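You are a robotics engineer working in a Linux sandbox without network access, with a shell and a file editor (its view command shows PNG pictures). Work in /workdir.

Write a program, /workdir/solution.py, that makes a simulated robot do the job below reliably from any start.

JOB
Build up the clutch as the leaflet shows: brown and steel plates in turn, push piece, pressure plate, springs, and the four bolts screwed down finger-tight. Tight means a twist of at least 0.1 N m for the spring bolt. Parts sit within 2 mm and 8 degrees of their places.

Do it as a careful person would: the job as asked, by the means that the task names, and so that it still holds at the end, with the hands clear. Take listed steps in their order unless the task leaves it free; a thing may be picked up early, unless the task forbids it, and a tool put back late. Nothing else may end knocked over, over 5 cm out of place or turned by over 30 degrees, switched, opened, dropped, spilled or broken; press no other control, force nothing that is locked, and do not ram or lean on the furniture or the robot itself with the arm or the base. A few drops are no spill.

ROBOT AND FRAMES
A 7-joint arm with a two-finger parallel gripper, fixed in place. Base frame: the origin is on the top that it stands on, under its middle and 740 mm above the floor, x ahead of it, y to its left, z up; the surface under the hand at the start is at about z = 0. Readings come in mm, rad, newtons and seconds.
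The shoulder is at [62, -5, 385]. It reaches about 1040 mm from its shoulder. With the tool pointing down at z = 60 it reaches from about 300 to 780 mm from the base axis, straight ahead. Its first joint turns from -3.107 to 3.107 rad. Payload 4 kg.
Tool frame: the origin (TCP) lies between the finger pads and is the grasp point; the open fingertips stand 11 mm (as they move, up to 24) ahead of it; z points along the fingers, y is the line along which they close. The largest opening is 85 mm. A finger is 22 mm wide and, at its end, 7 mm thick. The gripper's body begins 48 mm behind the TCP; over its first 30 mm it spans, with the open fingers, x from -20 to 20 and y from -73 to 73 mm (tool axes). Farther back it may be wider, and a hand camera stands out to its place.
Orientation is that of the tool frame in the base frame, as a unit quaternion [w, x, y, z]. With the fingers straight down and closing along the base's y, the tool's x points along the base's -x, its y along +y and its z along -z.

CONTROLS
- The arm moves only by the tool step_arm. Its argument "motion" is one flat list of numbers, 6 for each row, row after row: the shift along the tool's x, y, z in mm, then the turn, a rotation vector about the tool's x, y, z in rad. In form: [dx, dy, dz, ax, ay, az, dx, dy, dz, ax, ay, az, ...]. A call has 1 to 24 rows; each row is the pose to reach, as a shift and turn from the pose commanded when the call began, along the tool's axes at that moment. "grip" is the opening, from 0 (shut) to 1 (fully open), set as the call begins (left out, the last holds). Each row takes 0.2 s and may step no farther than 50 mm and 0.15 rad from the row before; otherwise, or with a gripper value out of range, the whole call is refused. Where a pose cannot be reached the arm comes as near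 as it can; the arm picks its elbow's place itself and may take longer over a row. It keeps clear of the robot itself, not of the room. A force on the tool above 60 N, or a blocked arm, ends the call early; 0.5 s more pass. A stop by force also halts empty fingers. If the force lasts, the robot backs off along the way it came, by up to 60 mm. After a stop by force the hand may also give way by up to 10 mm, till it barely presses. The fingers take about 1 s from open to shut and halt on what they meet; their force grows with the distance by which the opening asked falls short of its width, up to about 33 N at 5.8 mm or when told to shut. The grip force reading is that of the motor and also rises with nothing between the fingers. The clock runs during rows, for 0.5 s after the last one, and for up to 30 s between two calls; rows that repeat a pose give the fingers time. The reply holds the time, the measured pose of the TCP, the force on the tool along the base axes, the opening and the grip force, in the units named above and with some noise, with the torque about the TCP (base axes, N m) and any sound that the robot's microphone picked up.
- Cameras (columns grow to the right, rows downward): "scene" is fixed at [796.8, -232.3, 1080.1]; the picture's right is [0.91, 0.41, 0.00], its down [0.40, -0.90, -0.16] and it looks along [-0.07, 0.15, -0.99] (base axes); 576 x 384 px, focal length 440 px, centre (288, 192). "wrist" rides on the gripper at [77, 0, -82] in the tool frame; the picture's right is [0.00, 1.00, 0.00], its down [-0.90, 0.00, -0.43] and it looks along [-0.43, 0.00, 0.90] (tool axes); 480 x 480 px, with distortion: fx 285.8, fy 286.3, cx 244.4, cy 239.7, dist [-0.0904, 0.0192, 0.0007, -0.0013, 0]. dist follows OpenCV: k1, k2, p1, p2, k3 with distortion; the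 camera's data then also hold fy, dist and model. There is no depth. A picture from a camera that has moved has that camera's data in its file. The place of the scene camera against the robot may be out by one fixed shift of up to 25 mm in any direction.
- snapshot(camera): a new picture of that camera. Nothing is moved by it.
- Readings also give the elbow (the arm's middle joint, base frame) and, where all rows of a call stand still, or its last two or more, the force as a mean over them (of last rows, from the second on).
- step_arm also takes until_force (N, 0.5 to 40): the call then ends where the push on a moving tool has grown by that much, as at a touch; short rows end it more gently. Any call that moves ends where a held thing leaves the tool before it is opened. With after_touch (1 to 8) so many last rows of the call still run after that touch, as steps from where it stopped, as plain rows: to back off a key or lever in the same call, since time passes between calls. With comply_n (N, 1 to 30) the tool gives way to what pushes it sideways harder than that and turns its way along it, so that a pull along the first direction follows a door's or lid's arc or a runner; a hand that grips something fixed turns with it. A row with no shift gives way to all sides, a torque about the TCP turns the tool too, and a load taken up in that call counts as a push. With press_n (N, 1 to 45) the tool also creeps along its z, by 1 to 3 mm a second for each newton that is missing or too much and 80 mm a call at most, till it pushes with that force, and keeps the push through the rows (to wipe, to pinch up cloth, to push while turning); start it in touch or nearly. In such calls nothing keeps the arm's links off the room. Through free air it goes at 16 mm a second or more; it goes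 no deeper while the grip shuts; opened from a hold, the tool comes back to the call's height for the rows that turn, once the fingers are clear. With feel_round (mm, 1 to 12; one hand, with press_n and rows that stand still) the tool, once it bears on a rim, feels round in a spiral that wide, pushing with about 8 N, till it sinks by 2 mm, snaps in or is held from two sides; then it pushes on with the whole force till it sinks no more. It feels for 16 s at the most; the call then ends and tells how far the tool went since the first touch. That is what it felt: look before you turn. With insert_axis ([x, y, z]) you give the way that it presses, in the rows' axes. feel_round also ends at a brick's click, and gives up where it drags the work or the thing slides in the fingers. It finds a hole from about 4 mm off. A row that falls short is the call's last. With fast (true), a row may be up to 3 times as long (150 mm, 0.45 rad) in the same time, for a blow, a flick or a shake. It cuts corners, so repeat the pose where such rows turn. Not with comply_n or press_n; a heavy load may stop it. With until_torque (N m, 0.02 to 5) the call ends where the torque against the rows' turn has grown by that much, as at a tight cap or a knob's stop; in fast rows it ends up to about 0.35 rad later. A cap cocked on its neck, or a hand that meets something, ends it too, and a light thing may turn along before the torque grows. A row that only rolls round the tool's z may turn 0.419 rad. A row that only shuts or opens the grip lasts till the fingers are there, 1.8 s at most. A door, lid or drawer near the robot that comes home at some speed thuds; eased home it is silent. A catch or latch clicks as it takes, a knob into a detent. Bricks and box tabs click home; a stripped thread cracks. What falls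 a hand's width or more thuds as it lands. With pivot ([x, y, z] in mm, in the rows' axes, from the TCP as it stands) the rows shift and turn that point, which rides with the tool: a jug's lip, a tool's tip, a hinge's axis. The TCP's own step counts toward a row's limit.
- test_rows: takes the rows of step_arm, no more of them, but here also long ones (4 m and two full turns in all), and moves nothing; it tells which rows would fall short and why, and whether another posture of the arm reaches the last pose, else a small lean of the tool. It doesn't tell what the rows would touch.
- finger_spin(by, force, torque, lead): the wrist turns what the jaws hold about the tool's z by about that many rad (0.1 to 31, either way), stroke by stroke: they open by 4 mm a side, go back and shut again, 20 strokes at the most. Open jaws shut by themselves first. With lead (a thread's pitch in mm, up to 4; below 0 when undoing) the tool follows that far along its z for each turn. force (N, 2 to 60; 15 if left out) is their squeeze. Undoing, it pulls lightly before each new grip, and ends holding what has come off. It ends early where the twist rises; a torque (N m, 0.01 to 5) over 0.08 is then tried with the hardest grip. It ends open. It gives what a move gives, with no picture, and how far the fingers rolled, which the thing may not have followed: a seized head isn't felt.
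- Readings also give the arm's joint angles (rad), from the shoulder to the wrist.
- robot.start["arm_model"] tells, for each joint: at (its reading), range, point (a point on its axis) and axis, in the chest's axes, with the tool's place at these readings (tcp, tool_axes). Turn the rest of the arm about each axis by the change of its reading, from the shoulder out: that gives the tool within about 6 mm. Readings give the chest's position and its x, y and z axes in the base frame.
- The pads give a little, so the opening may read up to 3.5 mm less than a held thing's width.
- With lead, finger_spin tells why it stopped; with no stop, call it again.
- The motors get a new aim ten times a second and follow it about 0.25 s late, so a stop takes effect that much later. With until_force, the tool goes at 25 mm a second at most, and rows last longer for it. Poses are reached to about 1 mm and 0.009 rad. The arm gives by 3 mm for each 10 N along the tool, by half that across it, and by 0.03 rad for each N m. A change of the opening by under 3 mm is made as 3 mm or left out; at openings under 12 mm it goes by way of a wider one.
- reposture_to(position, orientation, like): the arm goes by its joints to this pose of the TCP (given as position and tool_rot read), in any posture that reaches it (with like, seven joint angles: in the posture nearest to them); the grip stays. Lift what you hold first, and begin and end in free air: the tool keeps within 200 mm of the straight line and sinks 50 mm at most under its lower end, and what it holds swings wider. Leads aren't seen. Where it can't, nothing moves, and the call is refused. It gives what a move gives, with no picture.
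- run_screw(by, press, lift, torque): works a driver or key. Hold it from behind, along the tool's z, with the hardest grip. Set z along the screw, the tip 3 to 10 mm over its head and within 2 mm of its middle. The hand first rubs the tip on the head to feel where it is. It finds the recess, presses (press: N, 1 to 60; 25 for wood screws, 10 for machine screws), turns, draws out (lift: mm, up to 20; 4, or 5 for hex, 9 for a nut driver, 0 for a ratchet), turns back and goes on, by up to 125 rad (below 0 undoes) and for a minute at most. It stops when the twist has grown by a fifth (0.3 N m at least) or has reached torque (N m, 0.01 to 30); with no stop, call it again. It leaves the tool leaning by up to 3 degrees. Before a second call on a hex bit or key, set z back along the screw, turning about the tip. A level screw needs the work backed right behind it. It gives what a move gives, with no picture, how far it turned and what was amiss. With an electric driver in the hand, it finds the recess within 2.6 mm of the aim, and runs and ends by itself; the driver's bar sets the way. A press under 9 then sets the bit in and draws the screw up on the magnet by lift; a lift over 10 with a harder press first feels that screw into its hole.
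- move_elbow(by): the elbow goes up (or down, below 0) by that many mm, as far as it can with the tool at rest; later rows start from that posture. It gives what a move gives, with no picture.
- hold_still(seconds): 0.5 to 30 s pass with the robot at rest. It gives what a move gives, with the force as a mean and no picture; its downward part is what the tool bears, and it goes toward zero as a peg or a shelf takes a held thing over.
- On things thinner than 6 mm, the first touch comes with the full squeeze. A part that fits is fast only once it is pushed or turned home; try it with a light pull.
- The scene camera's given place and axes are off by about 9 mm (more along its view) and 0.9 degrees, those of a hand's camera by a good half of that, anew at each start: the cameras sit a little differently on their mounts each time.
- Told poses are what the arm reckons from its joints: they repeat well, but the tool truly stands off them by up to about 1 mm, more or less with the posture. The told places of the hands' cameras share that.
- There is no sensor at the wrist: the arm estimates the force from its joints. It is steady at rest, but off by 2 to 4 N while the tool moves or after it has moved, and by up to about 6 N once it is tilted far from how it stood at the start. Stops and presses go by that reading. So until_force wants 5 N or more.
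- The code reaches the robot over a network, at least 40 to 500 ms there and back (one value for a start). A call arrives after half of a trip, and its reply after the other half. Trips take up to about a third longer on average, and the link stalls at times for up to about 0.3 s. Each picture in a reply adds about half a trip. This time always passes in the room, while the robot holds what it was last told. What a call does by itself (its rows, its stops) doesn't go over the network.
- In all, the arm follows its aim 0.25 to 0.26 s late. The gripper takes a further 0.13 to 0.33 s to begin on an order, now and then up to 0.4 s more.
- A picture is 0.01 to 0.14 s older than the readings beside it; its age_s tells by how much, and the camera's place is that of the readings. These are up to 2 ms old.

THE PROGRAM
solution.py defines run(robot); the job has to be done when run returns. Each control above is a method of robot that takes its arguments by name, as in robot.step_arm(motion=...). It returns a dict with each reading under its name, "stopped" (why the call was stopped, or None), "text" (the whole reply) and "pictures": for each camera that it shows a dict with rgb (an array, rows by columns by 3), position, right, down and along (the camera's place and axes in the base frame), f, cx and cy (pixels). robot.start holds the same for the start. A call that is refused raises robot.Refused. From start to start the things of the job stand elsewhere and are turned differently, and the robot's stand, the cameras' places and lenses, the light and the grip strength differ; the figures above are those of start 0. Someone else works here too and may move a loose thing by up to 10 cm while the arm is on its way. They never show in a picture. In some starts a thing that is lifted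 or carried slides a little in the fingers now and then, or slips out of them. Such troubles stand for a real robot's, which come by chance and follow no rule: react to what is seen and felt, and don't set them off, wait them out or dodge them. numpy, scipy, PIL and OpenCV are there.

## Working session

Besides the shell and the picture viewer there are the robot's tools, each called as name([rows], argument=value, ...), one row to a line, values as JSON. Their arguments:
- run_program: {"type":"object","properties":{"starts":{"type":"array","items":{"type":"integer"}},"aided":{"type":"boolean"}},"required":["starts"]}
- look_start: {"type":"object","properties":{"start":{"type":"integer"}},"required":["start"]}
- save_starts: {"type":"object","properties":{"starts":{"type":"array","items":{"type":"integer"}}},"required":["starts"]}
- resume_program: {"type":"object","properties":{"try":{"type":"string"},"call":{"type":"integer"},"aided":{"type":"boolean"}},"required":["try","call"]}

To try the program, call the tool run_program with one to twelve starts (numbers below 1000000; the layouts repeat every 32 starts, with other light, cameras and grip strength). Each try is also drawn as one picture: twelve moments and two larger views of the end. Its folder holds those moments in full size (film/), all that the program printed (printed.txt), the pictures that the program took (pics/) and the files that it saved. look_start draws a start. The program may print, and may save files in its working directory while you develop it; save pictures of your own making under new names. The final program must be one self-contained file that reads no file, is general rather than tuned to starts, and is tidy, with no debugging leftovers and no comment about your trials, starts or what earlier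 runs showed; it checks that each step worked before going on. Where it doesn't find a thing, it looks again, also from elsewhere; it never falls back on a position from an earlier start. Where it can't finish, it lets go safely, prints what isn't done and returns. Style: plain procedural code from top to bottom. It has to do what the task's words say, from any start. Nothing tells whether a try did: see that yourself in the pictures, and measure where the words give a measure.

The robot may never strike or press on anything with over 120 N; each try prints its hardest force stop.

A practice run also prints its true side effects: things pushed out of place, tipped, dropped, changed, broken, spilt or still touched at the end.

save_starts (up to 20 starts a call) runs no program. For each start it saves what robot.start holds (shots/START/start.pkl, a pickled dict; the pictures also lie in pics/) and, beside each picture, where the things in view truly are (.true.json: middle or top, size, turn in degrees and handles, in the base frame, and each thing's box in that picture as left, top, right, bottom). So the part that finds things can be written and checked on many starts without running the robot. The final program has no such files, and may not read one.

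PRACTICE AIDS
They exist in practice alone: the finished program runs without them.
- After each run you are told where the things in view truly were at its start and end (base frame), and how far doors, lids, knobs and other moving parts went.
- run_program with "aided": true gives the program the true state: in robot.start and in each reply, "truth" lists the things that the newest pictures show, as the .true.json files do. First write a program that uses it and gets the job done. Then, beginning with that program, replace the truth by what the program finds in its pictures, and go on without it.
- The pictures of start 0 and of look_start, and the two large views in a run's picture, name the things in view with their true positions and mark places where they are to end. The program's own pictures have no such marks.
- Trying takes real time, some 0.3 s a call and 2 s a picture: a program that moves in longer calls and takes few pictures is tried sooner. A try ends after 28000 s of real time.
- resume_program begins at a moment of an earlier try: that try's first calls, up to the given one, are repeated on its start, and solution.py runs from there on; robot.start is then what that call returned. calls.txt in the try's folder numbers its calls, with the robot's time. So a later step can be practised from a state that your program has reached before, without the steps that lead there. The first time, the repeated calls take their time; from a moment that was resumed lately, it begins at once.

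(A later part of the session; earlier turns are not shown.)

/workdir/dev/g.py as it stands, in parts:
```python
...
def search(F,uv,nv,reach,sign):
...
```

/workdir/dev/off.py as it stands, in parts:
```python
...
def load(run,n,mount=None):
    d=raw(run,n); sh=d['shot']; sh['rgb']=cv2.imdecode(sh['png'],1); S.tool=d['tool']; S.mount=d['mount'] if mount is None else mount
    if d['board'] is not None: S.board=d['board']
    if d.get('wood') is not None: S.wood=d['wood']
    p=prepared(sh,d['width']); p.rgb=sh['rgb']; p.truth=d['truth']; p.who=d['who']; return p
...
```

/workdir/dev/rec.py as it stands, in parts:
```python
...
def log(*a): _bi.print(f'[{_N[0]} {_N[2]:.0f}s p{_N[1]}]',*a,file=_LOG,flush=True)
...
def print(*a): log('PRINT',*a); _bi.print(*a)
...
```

```bash
cd /workdir; cat src/6_work.py
```

```text
# ---------------------------------------------------------------- taking and putting

def grip_seen(plate, grip):
    """Measures how a plate sits in the fingers. Returns the tool's pose in the plate's frame."""
    pictures, axes = [take_picture()], S.tool[:3, :3]
    expected = S.tool @ np.linalg.inv(grip)
    pose, quality = refit(pictures, plate.kind, expected, (1.5, 0.5, 0.3, 0.03, 0.05, 0.05), axes=axes)
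    if quality < 0.62 or distance(pose, expected) > 2:
        tips = S.tool @ pose_of((0, 0, tip_reach(S.width) - 5))
        shifts = np.array([(x, 0, z) for x, z in product(np.arange(-8, 9, 2.0), np.arange(-2, 9, 2.0))]) @ axes.T
        trials = [(tips @ pose_of(turn=(0, swing, 0)) @ np.linalg.inv(tips) @ expected, shifts)
                  for swing in np.arange(-40, 41, 5) * DEG]
        for trial in likeliest(pictures, plate.kind, trials, 5):
            trial = refit(pictures, plate.kind, trial, (2, 1, 2, 0.05, 0.08, 0.08), (5, 3), axes)[0]
            trial, trial_quality = refit(pictures, plate.kind, best_yaw(pictures, plate.kind, trial),
                                         (1, 1, 1, 0.03, 0.05, 0.05), axes=axes)
            if trial_quality > max(quality + 0.04, 0.35):
                pose, quality = trial, trial_quality
    plate.pose, plate.quality = pose if quality > 0.3 else expected, quality
    return np.linalg.inv(plate.pose) @ S.tool


def grasp(tool, width, sink=0.0):
    """Lowers the open fingers to a pose and shuts them. Tells whether they hold a thing this wide."""
    opening = S.width
    for aside in (0, 1.2, -1.2):
        goal = tool @ pose_of((0, aside, 0))
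        if move(backed_off(goal, 14), 15):
            break
        settle_at(backed_off(goal, 14))
        if feel_to(goal) < 1.2 + sink:
            settle_at(goal)
            set_grip(0)
            if abs(S.width - width) < 3:
                return True
            set_grip(opening)
            break
    move(backed_off(S.aim, 30), 10)
    return False


def close_on(part, pick):
    """Takes a last look at a part and shuts the fingers on it. Tells whether they hold it."""
    if not travel(viewpoint(part.pose @ pick.grip), pick.opening):
        return False
    pose, part.quality = refit([take_picture()], part.kind, part.pose, (1.5, 1.5, 0.2, 0, 0, 0.02))
    tool = pose @ pick.grip
    if part.quality < 0.3 or not grasp(tool, pick.width, pick.sink):
        return False
    part.pose = moved_to(pose, pose[:3, 3] + tool[:3, 1] * local(tool, S.tool[:3, 3])[1])
    return True


def holding():
    return S.holding and S.width > 2.5


def let_go():
    set_grip(S.width + 5)
    move(backed_off(S.aim, 30), 8)


def set_down():
    """Lowers what the hand holds until it touches, and lets go."""
    feel_to(raised(S.aim, -200), 3)
    let_go()


def feel_in():
    """Feels round for the hole or post that the held part has just missed."""
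    down = -S.aim[2, :3]
    reply = S.robot.step_arm(motion=[0.0] * 12, press_n=8, feel_round=3, insert_axis=down.tolist())
    S.aim = None
    note(reply)


def at_seat(pose, seat, within):
    return np.linalg.norm((pose - seat)[:2, 3]) < within and lean_of(pose) < 25 * DEG


def lower(tool, threading, searching):
    """Lowers a held part until the tool is at this pose. A bolt has to be felt to meet its thread."""
    beyond = 3.5 * threading
    touched = feel_to(raised(tool, -beyond), 1.5 if threading else 2.0) > 0
    if touched and searching and S.tool[2, 3] - tool[2, 3] > 3 and holding():
        feel_in()
    return holding() and S.tool[2, 3] - tool[2, 3] <= 3 and (touched or not threading)


def carry(part, plan, seat):
    """Lifts a gripped part and brings it to its seat or to a rest. Tells whether it got there."""
    reliefs, grip, origin = reliefs_without(part), np.linalg.inv(part.pose) @ S.tool, part.pose
    goals, misses = plan.goals, 0
    move(backed_off(S.aim, 22), 6)
    for _ in range(10):
        if not holding():
            break
        if part.kind in PLATES:
            grip = grip_seen(part, grip)
        put = (best_put(part.kind, grip, plan.width, S.aim, goals, reliefs)
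               or best_put(part.kind, grip, plan.width, S.aim, goals, reliefs, leeway=4))
        if put is None or misses > 2:
            goals, misses = rests_for(part, seat, reliefs) + [(origin, 20.0, 15.0)], 0
            continue
        tool = put.pose @ grip
        if np.linalg.norm((tool - S.aim)[:2, 3]) > 6 or np.linalg.norm(turn_of(tool.T @ S.aim)) > 0.1:
            move(put.route[-1], 30, via=put.route[:-1])
            continue
        settle_at(moved_to(tool, (*tool[:2, 3], S.aim[2, 3])))
        hover, fitting = S.aim, at_seat(put.goal, seat, 1)
        threading = fitting and part.kind == "bolt"
        if lower(tool, threading, fitting and misses and part.kind not in RINGS):
            part.pose = S.tool @ np.linalg.inv(grip) if threading else moved_to(put.pose, put.goal[:3, 3])
            return True
        misses += 1
        move(hover, 6)
    if holding():
        set_down()
    part.pose, part.measured = S.tool @ np.linalg.inv(grip), False
    return False


def slide_home(plate, seat):
    """Presses both open fingertips on a plate that hangs over its seat, and slides it until it drops."""
    top = placed(plate.pose, SHAPES[plate.kind][0][2] * UP)
    turn = wrapped(heading_of(seat) - heading_of(plate.pose), PERIODS[plate.kind])
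    heading = bearing_of(top)
    if lean_of(plate.pose) > 2 * DEG:
        heading += wrapped(np.arctan2(plate.pose[1, 2], plate.pose[0, 2]) + np.pi / 2 - heading, np.pi)
    tool = moved_to(hand_down(heading), top + tip_reach(85) * UP)
    if not travel(raised(tool, 14 + 50 * np.sin(lean_of(plate.pose))), 85):
        return
    feel_to(raised(tool, -3), 1.5)
    home = moved_to(spin(turn) @ S.aim, (*seat[:2, 3], S.aim[2, 3]))
    poses = [between(S.aim, home, share) for share in np.linspace(0, 1, 12)]
    poses += [home @ spin(0.04 * np.sin(k * np.pi / 4)) for k in range(9)]
    note(S.robot.step_arm(motion=rows_to(poses), press_n=6))
    S.aim = S.tool
    move(raised(S.aim, 40), 10)
    plate.pose = seat


def in_line(bolt):
    """Whether the held bolt's axis is the one about which the fingers spin."""
    x, y, _ = local(S.tool, bolt.pose[:3, 3])
    return np.hypot(x, y) < 1.2 and bolt.pose[:3, 2] @ S.tool[:3, 2] < -np.cos(3 * DEG)


def take_head(bolt, seat):
    """Grips the head of a bolt that stands in its post, from straight above. Tells whether it is held."""
    level, width = HOLDS["bolt"][:2]
    heading = bearing_of(seat[:3, 3])
    heading += wrapped(heading_of(bolt.pose) - heading, PERIODS["bolt"])
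    for height in (np.clip(bolt.pose[2, 3] - seat[2, 3], 0, THREAD), 0):
        bolt.pose = moved_to(spin(heading), raised(seat, height)[:3, 3])
        tool = pad_on(placed(bolt.pose, level * UP), heading, 0, 0, 3.5, width)
        if travel(raised(tool, 40), width + 8) and grasp(tool, width):
            return True
    return False


def screw_down(bolt, seat):
    """Spins a bolt in its post until the twist rises to finger-tight. Tells whether a bolt was there."""
    if holding() and not in_line(bolt):
        let_go()
    if not holding() and not take_head(bolt, seat):
        return False
    grip, stopped = np.linalg.inv(bolt.pose) @ S.tool, None
    while not stopped and bolt.pose[2, 3] > seat[2, 3] - 4:
        reply = S.robot.finger_spin(by=25, force=20, torque=TIGHT, lead=PITCH)
        S.aim, stopped = None, reply["stopped"]
        note(reply)
        sunk = bolt.pose[2, 3] - (S.tool @ np.linalg.inv(grip))[2, 3]
        bolt.pose = raised(bolt.pose, -sunk)
        if sunk < 0.5:
            break
    bolt.tight = "torque" in (stopped or "")
    move(raised(S.aim, 30), 8)
    return True


# ---------------------------------------------------------------- the job

def leaflet_steps():
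    """The kinds of part in the order of the leaflet, each with its pose once it is put on."""
    steps, level = [], STACK_FOOT
    for kind in (RINGS * 4)[:7]:
        half = SHAPES[kind][0][2] + 0.15
        steps.append((kind, (level + half) * UP))
        level += 2 * half
    steps += [("push piece", HUB_FLOOR * UP), ("pressure plate", level * UP)]
    steps += [(kind, post + height * UP) for kind, height in (("spring", 85.5), ("bolt", 99.3)) for post in POSTS]
    return [(kind, S.board @ pose_of(place)) for kind, place in steps]


def sits(part, seat):
    x, y, z = local(seat, part.pose[:3, 3])
    upright = lean_of(part.pose) < (3 if part.kind in PLATES else 12) * DEG
    return np.hypot(x, y) < 3 and abs(z) < 2.8 and upright and (part.tight or part.kind != "bolt")


def in_basket(part):
    return np.linalg.norm((part.pose - S.board)[:2, 3]) < 60


def turn_in_line(part):
    """The order in which like parts are taken: what lies on other things, then row by row."""
    x, y, z = local(S.board, part.pose[:3, 3])
    on_top = part.kind in RINGS and z > RAIL_TOP + 4
    return not in_basket(part), part.tries, not part.measured, not on_top, round(y / 100), abs(x)


def find(kind, seat, afresh):
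    """A loose part of this kind, measured from close by. Looks again, from other sides, if it has to."""
    for turn in (None, 0.0, 1.3, -1.3)[afresh:]:
        if turn is not None:
            survey(turn)
        loose = sorted((part for part in S.parts if part.kind == kind), key=turn_in_line)
        if sum(part.measured for part in loose + S.fitted if part.kind == kind) < COUNTS[kind]:
            fallen = new_part(kind, moved_to(seat, (*S.board[:2, 3], seat[2, 3])))
            if examine(fallen, seat, 45, turn or 0.0):
                S.parts.append(fallen)
                return fallen
        for part in loose + S.spares[kind]:
            expected = part.measured
            if examine(part, seat, turn=turn or 0.0):
                S.parts = [other for other in S.parts if other is not part] + [part]
                S.spares[kind] = [other for other in S.spares[kind] if other is not part]
                return part
            if expected and turn is None:
                break
    raise RuntimeError(f"no loose {kind} was found")


def advance(part, seat):
    """Takes a part one step nearer to being fitted. Tells whether it is known where it then is."""
    if part.kind == "bolt" and at_seat(part.pose, seat, 4):
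        return screw_down(part, seat)
    if part.kind in PLATES and at_seat(part.pose, seat, 9) and part.tries % 4:
        slide_home(part, seat)
    elif (plan := plan_for(part, seat)) is not None and close_on(part, plan):
        arrived = carry(part, plan, seat)
        if part.kind == "bolt" and at_seat(part.pose, seat, 4):
            return screw_down(part, seat)
        if not arrived:
            return False
        let_go()
    return examine(part, seat)


def put_on(kind, seat):
    """Brings a part of this kind to its seat, and sees that it sits there."""
    part = find(kind, seat, False)
    for _ in range(14):
        if sits(part, seat):
            S.parts = [other for other in S.parts if other is not part]
            S.fitted.append(part)
            return part
        part.tries += 1
        if not advance(part, seat):
            part = find(kind, seat, True)
        elif part.tries % 4 == 0 and not in_basket(part):
            part = find(kind, seat, False)
    raise RuntimeError(f"a {kind} could not be brought to its seat")


def run(robot):
    begin(robot)
    try:
        locate_basket()
        calibrate()
        survey()
        for kind, seat in leaflet_steps():
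            put_on(kind, seat)
        print("The clutch is built up and its four bolts are finger-tight.")
    except (RuntimeError, robot.Refused) as trouble:
        if holding():
            set_down()
        missing = [f"{count - done} x {kind}" for kind, count in COUNTS.items()
                   if (done := sum(part.kind == kind for part in S.fitted)) < count]
        print(f"Not finished: {trouble}. Still to be fitted: {', '.join(missing)}.")
    move(raised(S.aim, 80))
```

```bash
cd /workdir; cat dev/rec.py dev/lg.sh dev/stat.py dev/off.py dev/ed.py dev/t_plan.py dev/build.sh; ls runs | tail -40; cp -r src bak/src_c
```

```text
# ======================= dev recorder
import pickle as _pk, time as _time, os as _os, builtins as _bi, traceback as _tb, sys as _sys
np.set_printoptions(precision=2,suppress=True,linewidth=200)
_LOG=open('log.txt','a'); _CALLS=open('rec.txt','a'); _N=[0,0,0.0]
START=int(_os.getcwd().split('start')[-1]) if 'start' in _os.getcwd() else -1
def log(*a): _bi.print(f'[{_N[0]} {_N[2]:.0f}s p{_N[1]}]',*a,file=_LOG,flush=True)
_SKIP=('time_s','position','tool_rot','force','ft_torque','width','finger_force','joint angles','elbow','chest position','chest axes',"joints allow a turn about the tool's z of",'mean force')
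class _Rec:
    def __init__(s,r):
        s.r=r; s.Refused=r.Refused; s.start=dict(r.start)
        if 'arm_model' not in s.start: s.start['arm_model']=_pk.load(open('/workdir/shots/0/start.pkl','rb'))['arm_model']
    def __getattr__(s,name):
        def call(**k):
            fs=[]; f=_sys._getframe(1)
            while f and f.f_code.co_name!='run': fs.append(f.f_code.co_name); f=f.f_back
            who='<'.join(fs[:4])
            try: r=getattr(s.r,name)(**k)
            except s.Refused as e: log('REFUSED',name,who,str(e)[:200]); raise
            _N[0]+=1
            if name=='snapshot':
                p=dict(r['pictures'][k['camera']]); p['png']=cv2.imencode('.png',p.pop('rgb'))[1]
                _pk.dump(dict(shot=p,tool=S.tool,width=S.width if k['camera']=='wrist' else None,mount=S.mount,board=getattr(S,'board',None),wood=getattr(S,'wood',None),truth=r.get('truth'),who=who,call=_N[0]),open(f'p{_N[1]:03d}.pkl','wb'))
                S.truth=r.get('truth'); _bi.print(_N[0],'pic',_N[1],who,file=_CALLS,flush=True); _N[1]+=1
            elif 'position' in r:
                _N[2]=r['time_s']; ex=[l[:110] for l in r['text'].split('\n') if l.split(':')[0] not in _SKIP]
                o={a:b for a,b in k.items() if a not in('motion','position','orientation','like')}
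                _bi.print(_N[0],r['time_s'],name,who,o,np.array(r['position']),'w',r['width'],'F',r['force'],'q',np.array(r['joint angles']),ex,file=_CALLS,flush=True)
                if r['stopped'] and 'until_force' not in k and name!='finger_spin': log('STOP',name,who,r['stopped'][:90],np.array(r['position']))
            return r
        return call
_NAME={'friction plate':'friction plate','steel plate':'steel clutch plate','pressure plate':'pressure plate','push piece':'brass push piece','spring':'clutch spring','bolt':'spring bolt'}
_MID={'pressure plate':12.25,'push piece':1.15,'bolt':-2.05}
def _d(part):
    c=placed(part.pose,_MID.get(part.kind,0)*UP); b=np.linalg.inv(S.board)@part.pose
    s=f"{part.kind[:6]} {b[:3,3].round(1)} L{lean_of(part.pose)/DEG:.0f} y{wrapped(heading_of(b),PERIODS.get(part.kind,1e-9))/DEG:.0f} q{getattr(part,'quality',0):.2f}"
    T=[t for t in getattr(S,'truth',None) or [] if t['name']==_NAME[part.kind]]
    if T:
        t=min(T,key=lambda t:np.linalg.norm(t['centre']-c)); s+=f" |err {(c-t['centre']).round(1)} L{t['tilt']} y{wrapped(heading_of(part.pose)-t['yaw']*DEG,PERIODS.get(part.kind,1e-9))/DEG:.0f}"
    return s
def _wrap(name,after):
    f=globals()[name]
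    def g(*a,**k):
        r=f(*a,**k); after(r,*a,**k); return r
    globals()[name]=g
def _plan(pl,part,seat):
    if pl is None: return log(' plan NONE')
    a=part.pose@pl.grip; b=pl.put.pose@pl.grip
    log(f' plan {"direct" if at_seat(pl.put.goal,seat,1) else "rest"} {pl.cost:.1f}+{pl.put.cost:.1f} w{pl.width}/{pl.opening} tilt {180-lean_of(a)/DEG:.0f}->{180-lean_of(b)/DEG:.0f} to',local(S.board,pl.put.pose[:3,3]).round(1),f'L{lean_of(pl.put.pose)/DEG:.0f}')
def _grip(g,part,old):
    d=np.linalg.inv(old)@g; log('  held',_d(part),'moved',(np.linalg.inv(g)[:3,3]-np.linalg.inv(old)[:3,3]).round(1),(turn_of(d)/DEG).round(1))
_wrap('examine',lambda r,part,*a,**k: log(' exam',r,_d(part)))
_wrap('plan_for',_plan); _wrap('grip_seen',_grip)
_wrap('close_on',lambda r,part,*a: log('  close',r,'w',S.width,_d(part)))
_wrap('carry',lambda r,part,*a: r or log('  CARRY FAILED',_d(part)))
_wrap('feel_to',lambda r,*a,**k: r>1.5 and _sys._getframe(2).f_code.co_name!='lower' and log('  short',round(r,1)))
_wrap('screw_down',lambda r,b,s: log('  SCREWED',r,b.tight,local(S.board,b.pose[:3,3])))
_wrap('lower',lambda r,tool,*a: (a[0] or not r) and log('  lower',r,round(S.tool[2,3]-tool[2,3],1)))
_wrap('slide_home',lambda r,*a: log('  SLIDE_HOME'))
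_wrap('feel_in',lambda r: log('  FEEL_IN',S.tool[:3,3]))
_wrap('put_on',lambda r,*a: log('DONE',len(S.fitted),r.kind))
_wrap('calibrate',lambda r: log('cal',S.board[:3,3],round(heading_of(S.board)/DEG,2)))
_wrap('survey',lambda r,*a: log('SURVEY',' '.join(f"{p.kind[:2]}({local(S.board,p.pose[:3,3])[0]:.0f},{local(S.board,p.pose[:3,3])[1]:.0f},{p.pose[2,3]:.0f}"+(f' L{lean_of(p.pose)/DEG:.0f}' if lean_of(p.pose)>.06 else '')+(f' q{p.quality:.2f}' if p.quality<.6 else '')+')' for p in S.parts)))
def print(*a): log('PRINT',*a); _bi.print(*a)
_run=run
def run(robot):
    t=_time.process_time()
    try: _run(_Rec(robot))
    except Exception: log(_tb.format_exc())
    log('cpu',round(_time.process_time()-t),'MB',__import__('resource').getrusage(0).ru_maxrss//1024)
#!/bin/bash
# usage: lg.sh RUN [from] [count]
sed -e 's/; the commanded.*//' -e 's/  */ /g' -e 's/\[ /[/g' -e 's/ \]/]/g' -e 's/ exam True/ ex/' -e 's/ close True/ cl/' /workdir/runs/$1/log.txt | tail -n +${2:-1} | head -${3:-400} | cut -c1-${4:-330}
import re,sys,glob
for d in sorted(sum((glob.glob(f'/workdir/runs/{r}_start*') for r in sys.argv[1:]),[])):
    o=[];cur=None
    for l in open(d+'/log.txt'):
        m=re.search(r'plan (\w+) .* w([\d.]+)/\S+ tilt (\d+)->(\d+)',l)
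        if m: cur=f"{ {'21':'F','17.5':'B','15.5':'T','25.5':'P','11.7':'u','19.5':'s','13':'b','20.6':'r','6':'k','18':'R','7':'K'}[m[2]]}{m[3]}"+('*' if m[1]=='rest' else '')
        if 'close True' in l: o.append(' '+cur)
        if 'close False' in l: o.append(' '+cur+'(nogrip)')
        m=re.search(r'held .* q([\d.]+) \|err \[(.*?)\] L(\d+)',l)
        if m and (int(m[3])>2 or float(m[1])<.5): o.append(f':L{m[3]}'+('?' if float(m[1])<.5 else ''))
        if 'CARRY FAILED' in l: o.append('!DROP')
        if 'lower False' in l: o.append('!miss')
        if 'SLIDE_HOME' in l: o.append('!slide')
        if 'FEEL_IN' in l: o.append('!feel')
        if 'exam False' in l: o.append(' ?ex')
        if 'SURVEY' in l and o: o.append(' SV')
        if 'plan NONE' in l: o.append(' NONE')
        if 'SCREWED' in l and 'True True' not in l: o.append('!loose')
        if 'Traceback' in l: o.append(' CRASH')
        if 'Not finished' in l: o.append(' ***FAIL')
    print(d.split('/')[-1]+':',re.sub(r'( \S+|![a-z]+|:L\d+\??)(\1)+',lambda m:m[1]+'x%d'%(len(m[0])//len(m[1])),''.join(o))[:520])
import sys,time,pickle,glob,os; sys.path.insert(0,'/workdir/dev')
from tru import *
from mont import mont
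for _f in sorted(glob.glob('/workdir/src/[0-9]_*.py')): exec(compile(open(_f).read(),_f,'exec'))
np.set_printoptions(precision=2,suppress=True,linewidth=200)
_st=pickle.load(open('/workdir/shots/0/start.pkl','rb')); S.aim=None; S.table_edge=-290; S.fitted=[]; S.spares={}; S.leaflet_foot=95.; S.parts=[]; S.mount=np.eye(4); measure_arm(_st); note(_st)
def raw(run,n): return pickle.load(open(f'/workdir/runs/{run}/p{n:03d}.pkl','rb'))
def load(run,n,mount=None):
    d=raw(run,n); sh=d['shot']; sh['rgb']=cv2.imdecode(sh['png'],1); S.tool=d['tool']; S.mount=d['mount'] if mount is None else mount
    if d['board'] is not None: S.board=d['board']
    if d.get('wood') is not None: S.wood=d['wood']
    p=prepared(sh,d['width']); p.rgb=sh['rgb']; p.truth=d['truth']; p.who=d['who']; return p
def count(run): return len(glob.glob(f'/workdir/runs/{run}/p[0-9]*.pkl'))
def drawn(p,items=(),scale=2,around=None,half=60,gamma=1,mask=False):
    im=(255*(p.rgb/255.)**gamma).astype(np.uint8)
    if mask: im[...,2]=np.where(p.free,im[...,2],160)
    im=cv2.resize(im,None,fx=scale,fy=scale,interpolation=cv2.INTER_CUBIC)
    for pts,col in items:
        for u in project(p,pts).reshape(-1,2): cv2.circle(im,tuple(int(round(((x+.5)*scale-.5)*16)) for x in u),14,col,-1,cv2.LINE_AA,4)
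    if around is not None:
        u=(project(p,np.array(around,float))*scale).astype(int); h=int(half*scale); im=np.pad(im,((h,h),(h,h),(0,0)))
        u=u.clip(0,im.shape[0]-2*h); im=im[u[1]:u[1]+2*h,u[0]:u[0]+2*h]
    return im
def out(ims,cols): mont(ims,'/workdir/v/a.png',cols,1)
import re
def closeups(run,name):
    o=[]
    for l in open(f'/workdir/runs/{run}/log.txt'):
        m=re.match(r'\[\d+ \d+s p(\d+)\] seen (\d) (.*) \[(.*)\] (\S+) (\S+)',l)
        if m and name in m[3] and m[2]=='2': o.append(((int(m[1])-2,int(m[1])-1),np.array(eval(m[4])),float(m[5]),float(m[6])))
    return o
RUNS=sorted(r for r in os.listdir('/workdir/runs') if r[:3] in('014','015') and r!='014_start5')
def truth_of(run):
    T={}
    for n in range(count(run)):
        for t in raw(run,n)['truth'] or []: T[tuple(t['centre'])]=t
    return list(T.values())
def overview_of(run): return [load(run,n) for n in range(count(run)) if 'overview' in raw(run,n)['who']]
N={'friction plate':'friction plate','steel clutch plate':'steel plate','pressure plate':'pressure plate','brass push piece':'push piece','clutch spring':'spring','spring bolt':'bolt'}
def edit(f,*pairs):
    f='/workdir/'+f; s=open(f).read()
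    for a,b in pairs:
        assert a in s,(f,a); s=s.replace(a,b)
    open(f,'w').write(s)
def swap(f,start,end,new):
    f='/workdir/'+f; s=open(f).read(); i=s.index(start); j=s.index(end,i+1) if end else len(s)
    open(f,'w').write(s[:i]+new+s[j:])
exec(open('/workdir/dev/off.py').read())
for run in sys.argv[1:]:
    P=[load(run,n) for n in range(count(run)) if 'overview' in raw(run,n)['who']]; S.fitted=[]; measure_wood(P); measure_table(P); parts_in(P); print(run)
    for kind,seat in leaflet_steps():
        part=sorted([p for p in S.parts if p.kind==kind],key=turn_in_line)[0]
        for it in range(4):
            t0=time.time(); pl=plan_for(part,seat)
            s=f' {kind[:6]} {local(S.board,part.pose[:3,3]).round().astype(int)} L{lean_of(part.pose)/DEG:.0f} {time.time()-t0:.1f}s'
            if pl is None: print(s,'NONE'); break
            a=part.pose@pl.grip; b=pl.put.pose@pl.grip; direct=at_seat(pl.put.goal,seat,1)
            if os.environ.get('ALL') or lean_of(part.pose)>.2 or not direct or pl.total>6:
                print(s,f'cost {pl.cost:.1f}+{pl.put.cost:.1f} w{pl.width} tilt {180-lean_of(a)/DEG:.0f}->{180-lean_of(b)/DEG:.0f} q',joints_for(a)[4:].round(1),joints_for(b)[4:].round(1),'z',pl.put.pose[2,3].round(1))
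            if direct: break
            part.pose=pl.put.pose
        S.parts=[p for p in S.parts if p is not part]; part.pose=seat; part.measured=True; S.fitted.append(part)
#!/bin/bash
# usage: build.sh [extra.py]   (dev build with the recorder)
cd /workdir; cat src/[0-9]_*.py $1 dev/rec.py > solution.py; python3 -m py_compile solution.py
014_start2
014_start5
015_start15
015_start22
015_start25
015_start27
015_start28
015_start30
015_start5
015_start7
015_start8
015_start9
016_start1
016_start3
017_start3
017_start4
018_start1
018_start3
019_start3
019_start4
020_start15
020_start16
020_start2
020_start22
020_start25
020_start28
020_start5
020_start7
021_start0
021_start1
021_start13
021_start14
021_start16
021_start2
021_start24
021_start27
021_start31
021_start5
021_start6
021_start9
```

View /workdir/start0/pics/000_scene.png

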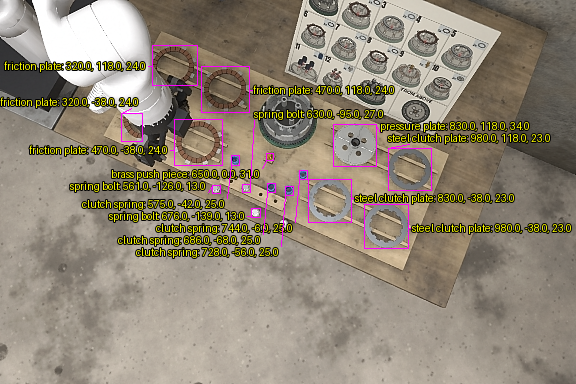

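```bash
cd /workdir; python3 dev/stat.py 021; ls runs/021_start0 | grep -v '^p[0-9]' ; grep -h cpu runs/021_*/log.txt
```

```text
021_start0:  F0 B20:L15?:L14?x2:L17?:L14?:L11?:L5? B20:L16?:L107?!miss:L107?!miss:L107?!miss:L108?x2!DROP SV ?ex T42!slidex2 B3:L21?!DROP SV B3:L3!miss!DROP SV B24(nogrip)x7 ***FAIL
021_start1:  F0 B20!DROP SV B7:L6 F20 B0!DROP SV B12:L12 F0 B10 F0 u0 P10 s0x3 s36 b0!loosex2 b0 b10
021_start13:  F0 T10 F30 T42 F0 T42 F30 u0 P10 s0x4 b0!missx2!loose b0!loose b0x2!loose
021_start14:  F0 T10 F30 T42 F0 T42 F30 u0 P20 s0x3 s1 b0x4!loose
021_start16:  F0 B10(nogrip) B0 F20 B10(nogrip) B0 F10:L15?:L4? B20:L8!slide F0!slidex2 NONE!slidex2 u0 P10 s0x2!miss!feel!miss!feel!miss s0!miss!feel!miss s0x4!miss!feel!miss!feel!miss s1 s0x3!miss!feel!miss!feel!miss s0x3!miss!feel!miss!feel s0!miss!feel!miss s1!miss!feel!miss s0!miss s0x2!miss!feel!miss ***FAIL
021_start2:  F0 T20 F30 T41 F1:L9?:L10!slidex2 F1!slidex3 NONE!slidex3 NONE!slidex2 ***FAIL
021_start24:  F0:L0? T20 F30 T42 F0 T50 F10 u0 P20 s0x4 b0x3!DROP SV r36* b53 b0
021_start27:  F0 B20:L15?:L13?:L15?x2:L14?x2:L12?x4!DROP SV B9 F30 T42 F10 T42 F10 u8 P10 s0x3 ?ex SV ?ex SV ?ex SV ?ex ***FAIL
021_start31:  F0 B0(nogrip) B30 F20 B0!DROP SV B0 F0 B20 F0!DROP SV F0 u0 P10 s0x4 b0!loose b1 b0x2
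021_start5:  F0 T20 F20 T20 F0 T42!slide F0 u0 P20 s0x2(nogrip) ?ex SV s0 s10x2 b0x2!loose r12* b53 b0
021_start6:  F0 T10 F30 T42 F0 T42:L3 F30:L3 u0 P10!DROP SV P10 s0x3!DROP SV s0x2 b0!loose b0 b3 b0
021_start9:  F0 B20 F30!DROP SV F13:L8:L19? T42 F0 T42 F30 u5 P20 s0x4 b0!loose b0x2 b7!loose
calls.txt
film
film.png
log.txt
pics
printed.txt
rec.txt
solution.py
[524 875s p120] cpu 99 MB 384
[720 1792s p150] cpu 84 MB 343
[682 1705s p128] cpu 57 MB 383
[593 1603s p128] cpu 50 MB 392
[1127 1803s p186] cpu 77 MB 368
[360 577s p85] cpu 39 MB 391
[671 1664s p146] cpu 60 MB 386
[548 882s p156] cpu 90 MB 389
[711 1856s p155] cpu 80 MB 366
[671 1945s p150] cpu 73 MB 372
[677 1710s p162] cpu 79 MB 364
[678 1843s p143] cpu 65 MB 384
```

```bash
cd /workdir; dev/lg.sh 021_start16 1 75 200
```

```text
[26 59s p11] short 7.1
[27 60s p11] cal [522.89 -41.77 -0.26] 135.06
[47 88s p20] SURVEY pr(180,8,24) fr(-330,8,26) fr(-180,9,26) fr(-329,-147,26) fr(-180,-148,26) st(330,8,25) st(330,-148,25) st(180,-148,25) sp(82,-163,28) sp(-25,-152,27) sp(-75,-152,27) sp(81,-102,27
[51 115s p22] ex fricti [-180.4 -147.8 25.6] L0 y0 q0.69 |err [-0. 0.4 1.4] L0 y0
[51 115s p22] plan direct 0.2+3.0 w21/29 tilt 0->0 to [0. 0. 79.3] L0
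[60 129s p23] cl w 21.1 fricti [-180.4 -147.9 25.6] L0 y0 q0.76 |err [0.1 0.4 1.4] L0 y0
[62 131s p24] held fricti [-179.2 -149.8 48.1] L0 y0 q0.73 |err [0.6 1.7 2.8] L0 y0 moved [1.5 -1. -0.3] [-0.2 0.1 0.2]
[64 135s p25] held fricti [0.2 -0.2 116.4] L0 y0 q0.67 |err [0.8 -0.5 2.2] L0 y0 moved [-0.6 0.2 -0.1] [0.4 0.3 0.1]
[75 152s p27] ex fricti [0.1 -0.3 50.1] L0 y0 q0.55 |err [0. 0.5 1.8] L0 y0
[75 152s p27] DONE 1 friction plate
[79 156s p29] ex steel [179.9 -148. 25.1] L0 y7 q0.86 |err [-0.9 0.1 1.9] L0 y0
[79 156s p29] plan direct 0.8+3.0 w17.5/25.5 tilt 10->10 to [0. 0. 77.8] L0
[89 172s p30] close False w 25.2 steel [179.9 -148. 25.1] L0 y7 q0.76 |err [-0.9 0.1 1.9] L0 y0
[95 179s p32] ex steel [181.8 -158.2 24.7] L0 y-11 q0.81 |err [-0.1 0.6 1.4] L0 y-0
[95 179s p32] plan direct 0.3+2.5 w17.5/25.5 tilt 0->0 to [0. 0. 79.3] L0
[109 200s p33] cl w 17.6 steel [182.3 -157.5 24.7] L0 y-12 q0.70 |err [-0.9 0.5 1.5] L0 y-1
[111 201s p34] held steel [183.1 -158. 47.4] L0 y-13 q0.66 |err [-1.1 0.4 2.2] L0 y0 moved [-1.4 -0. -0.4] [-0.1 0. -0.9]
[113 205s p35] held steel [-0.9 0.6 116.5] L0 y-0 q0.64 |err [0. 0.2 2.2] L0 y-0 moved [1.5 0. -0.4] [0.1 -0.1 -0.5]
[126 224s p37] ex steel [-0.4 -0.3 52.2] L0 y-0 q0.61 |err [-0.6 0.2 2.] L0 y-0
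[126 224s p37] DONE 2 steel plate
[130 230s p39] ex fricti [-330.2 -146.7 25.7] L0 y14 q0.66 |err [-0.7 -0.2 1.5] L0 y0
[130 230s p39] plan direct 2.8+3.1 w21/29 tilt 20->20 to [0. 0. 77.8] L0
[141 245s p40] cl w 20.4 fricti [-329.7 -147.8 25.8] L0 y14 q0.67 |err [-0.3 0.9 1.6] L0 y0
[143 247s p41] held fricti [-327.3 -146.4 49.7] L1 y17 q0.74 |err [-1. -0.3 2.5] L1 y0 moved [-2.2 0.2 -2.9] [-1.5 1.3 2.8]
[145 252s p42] held fricti [0.7 -1.3 116.] L1 y0 q0.71 |err [-0.7 0.6 2.7] L1 y0 moved [0.8 -1.3 1.2] [0.8 1. 0.7]
[156 269s p44] ex fricti [-0.1 0.3 55.9] L0 y0 q0.64 |err [-0.2 0.9 2.6] L0 y0
[156 269s p44] DONE 3 friction plate
[160 273s p46] ex steel [330.2 -148. 25.] L0 y-9 q0.83 |err [-1.3 0.2 1.8] L0 y0
[160 273s p46] plan direct 0.7+2.6 w17.5/25.5 tilt 10->10 to [0. 0. 77.8] L0
[177 297s p47] close False w 25.9 steel [330.2 -148. 25.] L0 y-9 q0.70 |err [-1.3 0.2 1.8] L0 y0
[183 304s p49] ex steel [326.1 -159.3 25.1] L0 y9 q0.73 |err [-1.4 0.3 1.9] L0 y1
[183 304s p49] plan direct 0.3+2.1 w17.5/25.5 tilt 0->0 to [0. 0. 79.3] L0
[192 320s p50] cl w 17.6 steel [325.5 -159.3 25.1] L0 y8 q0.77 |err [-1. -0. 1.9] L0 y0
[194 321s p51] held steel [325.8 -159.6 46.8] L0 y7 q0.72 |err [-1. 0.4 1.6] L0 y-1 moved [-0.1 0.2 -0.1] [0. 0.1 -0.7]
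[196 327s p52] held steel [0.2 0.2 115.6] L0 y0 q0.65 |err [-0.4 0.2 2.3] L0 y-1 moved [-0.3 -0.1 0.] [-0.2 0. 0.2]
[210 346s p54] ex steel [-0.2 -0. 57.8] L0 y-0 q0.63 |err [-0.9 1.1 1.5] L0 y0
[210 346s p54] DONE 4 steel plate
[214 351s p56] ex fricti [-180.3 8.6 25.8] L0 y-17 q0.60 |err [-0.5 -0.2 1.5] L0 y0
[214 351s p56] plan direct 1.8+1.9 w21/28 tilt 10->10 to [0. 0. 79.3] L0
[222 364s p57] cl w 21.1 fricti [-180.9 8. 25.9] L0 y-17 q0.58 |err [0.3 -0.2 1.6] L0 y0
[224 366s p58] held fricti [-187.1 10.5 40.1] L15 y-20 q0.48 |err [-1.1 0.7 -1.1] L15 y4 moved [7.9 0.4 6.6] [-0.4 -14.5 -4.1]
[226 369s p59] held fricti [0.2 0.5 110.7] L0 y0 q0.38 |err [-2.6 2. -1.6] L4 y4 moved [-0. -0. -0.] [0.5 -0.2 -0.2]
[240 388s p61] ex fricti [0.4 -0.8 61.3] L0 y0 q0.66 |err [0.2 1.1 2.1] L0 y0
[240 388s p61] DONE 5 friction plate
[244 392s p63] ex steel [330.5 7.7 24.9] L0 y5 q0.83 |err [-0.5 1.2 1.7] L0 y0
[244 392s p63] plan direct 0.7+3.1 w17.5/25.5 tilt 20->20 to [0. 0. 89.4] L0
[255 407s p64] cl w 17.2 steel [330.1 7.3 24.9] L0 y5 q0.65 |err [0. 1.2 1.6] L0 y-0
[257 408s p65] held steel [331.6 -2.3 45.3] L9 y5 q0.55 |err [-1.2 -0.9 1.] L8 y-15 moved [9.1 -0.7 -1.8] [-0.4 -8.6 0.8]
[259 413s p66] held steel [-0.2 0.6 114.4] L0 y0 q0.59 |err [-1.4 -0.4 0.2] L0 y-15 moved [0.3 0.1 -0.] [0.1 -0.1 0.]
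[270 429s p68] ex steel [0.9 -0.3 71.2] L0 y-14 q0.72 |err [-0.5 1.1 1.9] L0 y1
[276 442s p68] SLIDE_HOME
[281 446s p70] ex steel [0.3 0.4 64.4] L0 y-0 q0.77 |err [-0.6 1.2 2.2] L0 y-0
[281 446s p70] DONE 6 steel plate
[285 451s p72] ex fricti [-329.7 9.1 25.7] L0 y-3 q0.61 |err [-1.2 -0.1 1.4] L0 y-0
[285 451s p72] plan direct 0.8+1.4 w21/29 tilt 0->0 to [0. 0. 79.3] L0
[298 469s p73] cl w 21.1 fricti [-330.5 8.2 25.7] L0 y-3 q0.76 |err [0. -0.1 1.4] L0 y0
[300 471s p74] held fricti [-329.8 8.3 46.9] L0 y-3 q0.66 |err [0.5 0.4 1.6] L0 y-0 moved [0.1 -0.3 0.1] [-0. -0.1 -0.2]
[302 475s p75] held fricti [-0.3 -0.2 116.9] L1 y1 q0.59 |err [0.3 0.2 1.6] L0 y1 moved [0. -0.3 0.1] [0.3 -0.9 0.4]
[316 496s p77] ex fricti [-0.4 -0.7 67.8] L0 y0 q0.73 |err [0.6 0.5 3.6] L0 y0
[321 509s p77] SLIDE_HOME
[326 512s p79] ex fricti [-0.2 -0. 67.9] L1 y-0 q0.72 |err [0.1 1.1 3.6] L0 y-0
[331 526s p79] SLIDE_HOME
[336 530s p81] ex fricti [-0.2 -0.3 67.8] L1 y-0 q0.71 |err [0.2 1.3 3.6] L0 y1
[336 530s p81] plan NONE
[340 534s p83] ex fricti [-0. -0.7 68.] L0 y-0 q0.67 |err [0.4 1.7 3.7] L0 y1
[346 547s p83] SLIDE_HOME
[351 551s p85] ex fricti [-0.5 -0.6 68.3] L0 y-1 q0.73 |err [0.7 0.3 4.] L0 y1
[356 564s p85] SLIDE_HOME
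[361 568s p87] ex fricti [0.2 0. 67.] L0 y-0 q0.57 |err [-0.3 0.4 2.8] L0 y1
[361 568s p87] DONE 7 friction plate
[368 575s p90] ex push p [-60.6 -101.8 29.8] L0 y-0 q0.58 |err [0.7 0.5 0.6] L0 y0
[368 575s p90] plan direct 0.3+0.9 w11.7/19.7 tilt 0->0 to [0. 0. 65.5] L0
[378 589s p91] cl w 12.0 push p [-60.3 -100.8 29.8] L0 y-0 q0.79 |err [-0.2 -0. 0.7] L0 y-0
[397 619s p94] ex push p [-0.3 -0.3 67.2] L0 y-0 q0.66 |err [0.3 0.2 1.1] L0 y-0
[397 619s p94] DONE 8 push piece
```

```bash
cd /workdir; cat > dev/errs.py <<'E'
import re,sys,glob,numpy as np
np.set_printoptions(precision=1,suppress=True,linewidth=200)
for d in sorted(sum((glob.glob(f'/workdir/runs/{r}_start*') for r in sys.argv[1:]),[])):
    o={}
    for l in open(d+'/log.txt'):
        if ' cal ' in l: cal=l.split('cal')[1].strip()
        m=re.search(r'exam True (\w+).*?\[(.*?)\] L(\d+).*\|err \[(.*?)\]',l)
        if m:
            p=np.array(m[2].split(),float); e=np.array(m[4].split(),float)
            o.setdefault((m[1][:2],'in' if np.hypot(*p[:2])<40 else 'out'),[]).append(e)
    print(d.split('/')[-1],cal,' '.join(f"{k[0]}-{k[1]} {np.median(np.array(v)[:,2]):.1f}" for k,v in sorted(o.items())))
E
python3 dev/errs.py 021; python3 - <<'E'
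import pickle
for s in (0,16,27,13):
    d=pickle.load(open(f'/workdir/runs/021_start{s}/p003.pkl','rb'))['shot']; print({k:v for k,v in d.items() if k not in('png',)})
E
```

```text
021_start0 [650.51 109.67  -0.36] 0.09 fr-in 1.4 fr-out 1.0 st-in 1.2 st-out 0.6
021_start1 [523.59 -41.54  -0.86] 135.13 bo-out -1.6 fr-in -0.5 fr-out -0.8 pr-in -0.6 pr-out -0.6 pu-in -1.5 pu-out -1.7 sp-in -0.7 sp-out -0.7 st-in -1.1 st-out -1.3
021_start13 [650.09 110.28  -0.06] -0.1 bo-out -0.7 fr-in 0.9 fr-out -0.3 pr-in 0.2 pr-out 0.0 pu-in -0.7 pu-out -1.8 sp-in -0.3 sp-out -0.4 st-in -0.3 st-out -0.2
021_start14 [650.26 109.3   -0.66] -0.02 bo-out -0.6 fr-in 0.4 fr-out -0.6 pr-in 0.2 pr-out 0.4 pu-in -1.4 pu-out -2.0 sp-in -0.3 sp-out -0.6 st-in -0.4 st-out -0.3
021_start16 [522.89 -41.77  -0.26] 135.06 fr-in 3.6 fr-out 1.4 pr-in 2.5 pr-out 2.3 pu-in 1.1 pu-out 0.6 sp-in 1.9 sp-out 1.2 st-in 1.9 st-out 1.8
021_start2 [649.16 109.44  -0.16] 0.15 fr-in 0.7 fr-out 0.8 st-in 0.1 st-out -0.3
021_start24 [650.56 160.11  -0.46] -0.02 bo-out -0.2 fr-in 0.7 fr-out -0.2 pr-in -0.1 pr-out 0.6 pu-in -0.9 pu-out -1.8 sp-in -0.3 sp-out 0.1 st-in -0.6 st-out 0.0
021_start27 [650.14 110.68   0.04] 0.15 fr-in 1.4 fr-out 0.4 pr-in 0.9 pr-out 0.9 pu-in -0.1 pu-out -0.1 sp-in 0.2 sp-out 0.8 st-in 0.5 st-out 0.9
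021_start31 [523.47 -42.15  -0.36] 135.01 bo-out -0.5 fr-in 0.3 fr-out -0.1 pr-in 0.1 pr-out 0.3 pu-in -1.2 pu-out -1.1 sp-in -0.7 sp-out -0.5 st-in -0.5 st-out -0.4
021_start5 [ 452.13 -113.86   -0.36] 134.92 bo-out -1.0 fr-in 0.3 fr-out -0.1 pr-in 0.3 pr-out 0.4 pu-in -0.6 pu-out -1.9 sp-in 0.9 sp-out -0.5 st-in -0.2 st-out -0.8
021_start6 [650.48 111.11  -0.66] 0.03 bo-out -0.4 fr-in 0.5 fr-out -0.2 pr-in -0.3 pr-out 0.0 pu-in -0.9 pu-out -2.0 sp-in -0.1 sp-out -0.5 st-in -0.5 st-out -0.5
021_start9 [650.07 109.58  -0.56] 0.02 bo-out -0.7 fr-in 0.9 fr-out 0.0 pr-in 0.2 pr-out 0.4 pu-in -0.9 pu-out -0.1 sp-in -0.1 sp-out -0.4 st-in -0.5 st-out -0.3
{'position': array([609.8,  45.2, 352.5]), 'right': array([-0.8763,  0.4817, -0.0037]), 'down': array([0.4329, 0.7907, 0.433 ]), 'along': array([ 0.2114,  0.3778, -0.9014]), 'f': 285.8, 'cx': 244.4, 'cy': 239.7, 'fy': 286.3, 'dist': array([-0.0904,  0.0192,  0.0007, -0.0013,  0.    ]), 'model': 'radial', 'age_s': 0.106}
{'position': array([468.7, -92.8, 358.4]), 'right': array([-7.107e-01,  7.035e-01,  6.000e-04]), 'down': array([0.6353, 0.6415, 0.4302]), 'along': array([ 0.3022,  0.3061, -0.9028]), 'f': 285.8, 'cx': 244.4, 'cy': 239.7, 'fy': 286.3, 'dist': array([-0.0904,  0.0192,  0.0007, -0.0013,  0.    ]), 'model': 'radial', 'age_s': 0.13}
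{'position': array([613.6,  40.7, 349.4]), 'right': array([-0.8704,  0.4923, -0.0036]), 'down': array([0.4428, 0.786 , 0.4316]), 'along': array([ 0.2153,  0.374 , -0.9021]), 'f': 285.8, 'cx': 244.4, 'cy': 239.7, 'fy': 286.3, 'dist': array([-0.0904,  0.0192,  0.0007, -0.0013,  0.    ]), 'model': 'radial', 'age_s': 0.021}
{'position': array([617.2,  46.2, 345.7]), 'right': array([-0.8752,  0.4837, -0.002 ]), 'down': array([0.4351, 0.789 , 0.4339]), 'along': array([ 0.2115,  0.3789, -0.901 ]), 'f': 285.8, 'cx': 244.4, 'cy': 239.7, 'fy': 286.3, 'dist': array([-0.0904,  0.0192,  0.0007, -0.0013,  0.    ]), 'model': 'radial', 'age_s': 0.03}
```

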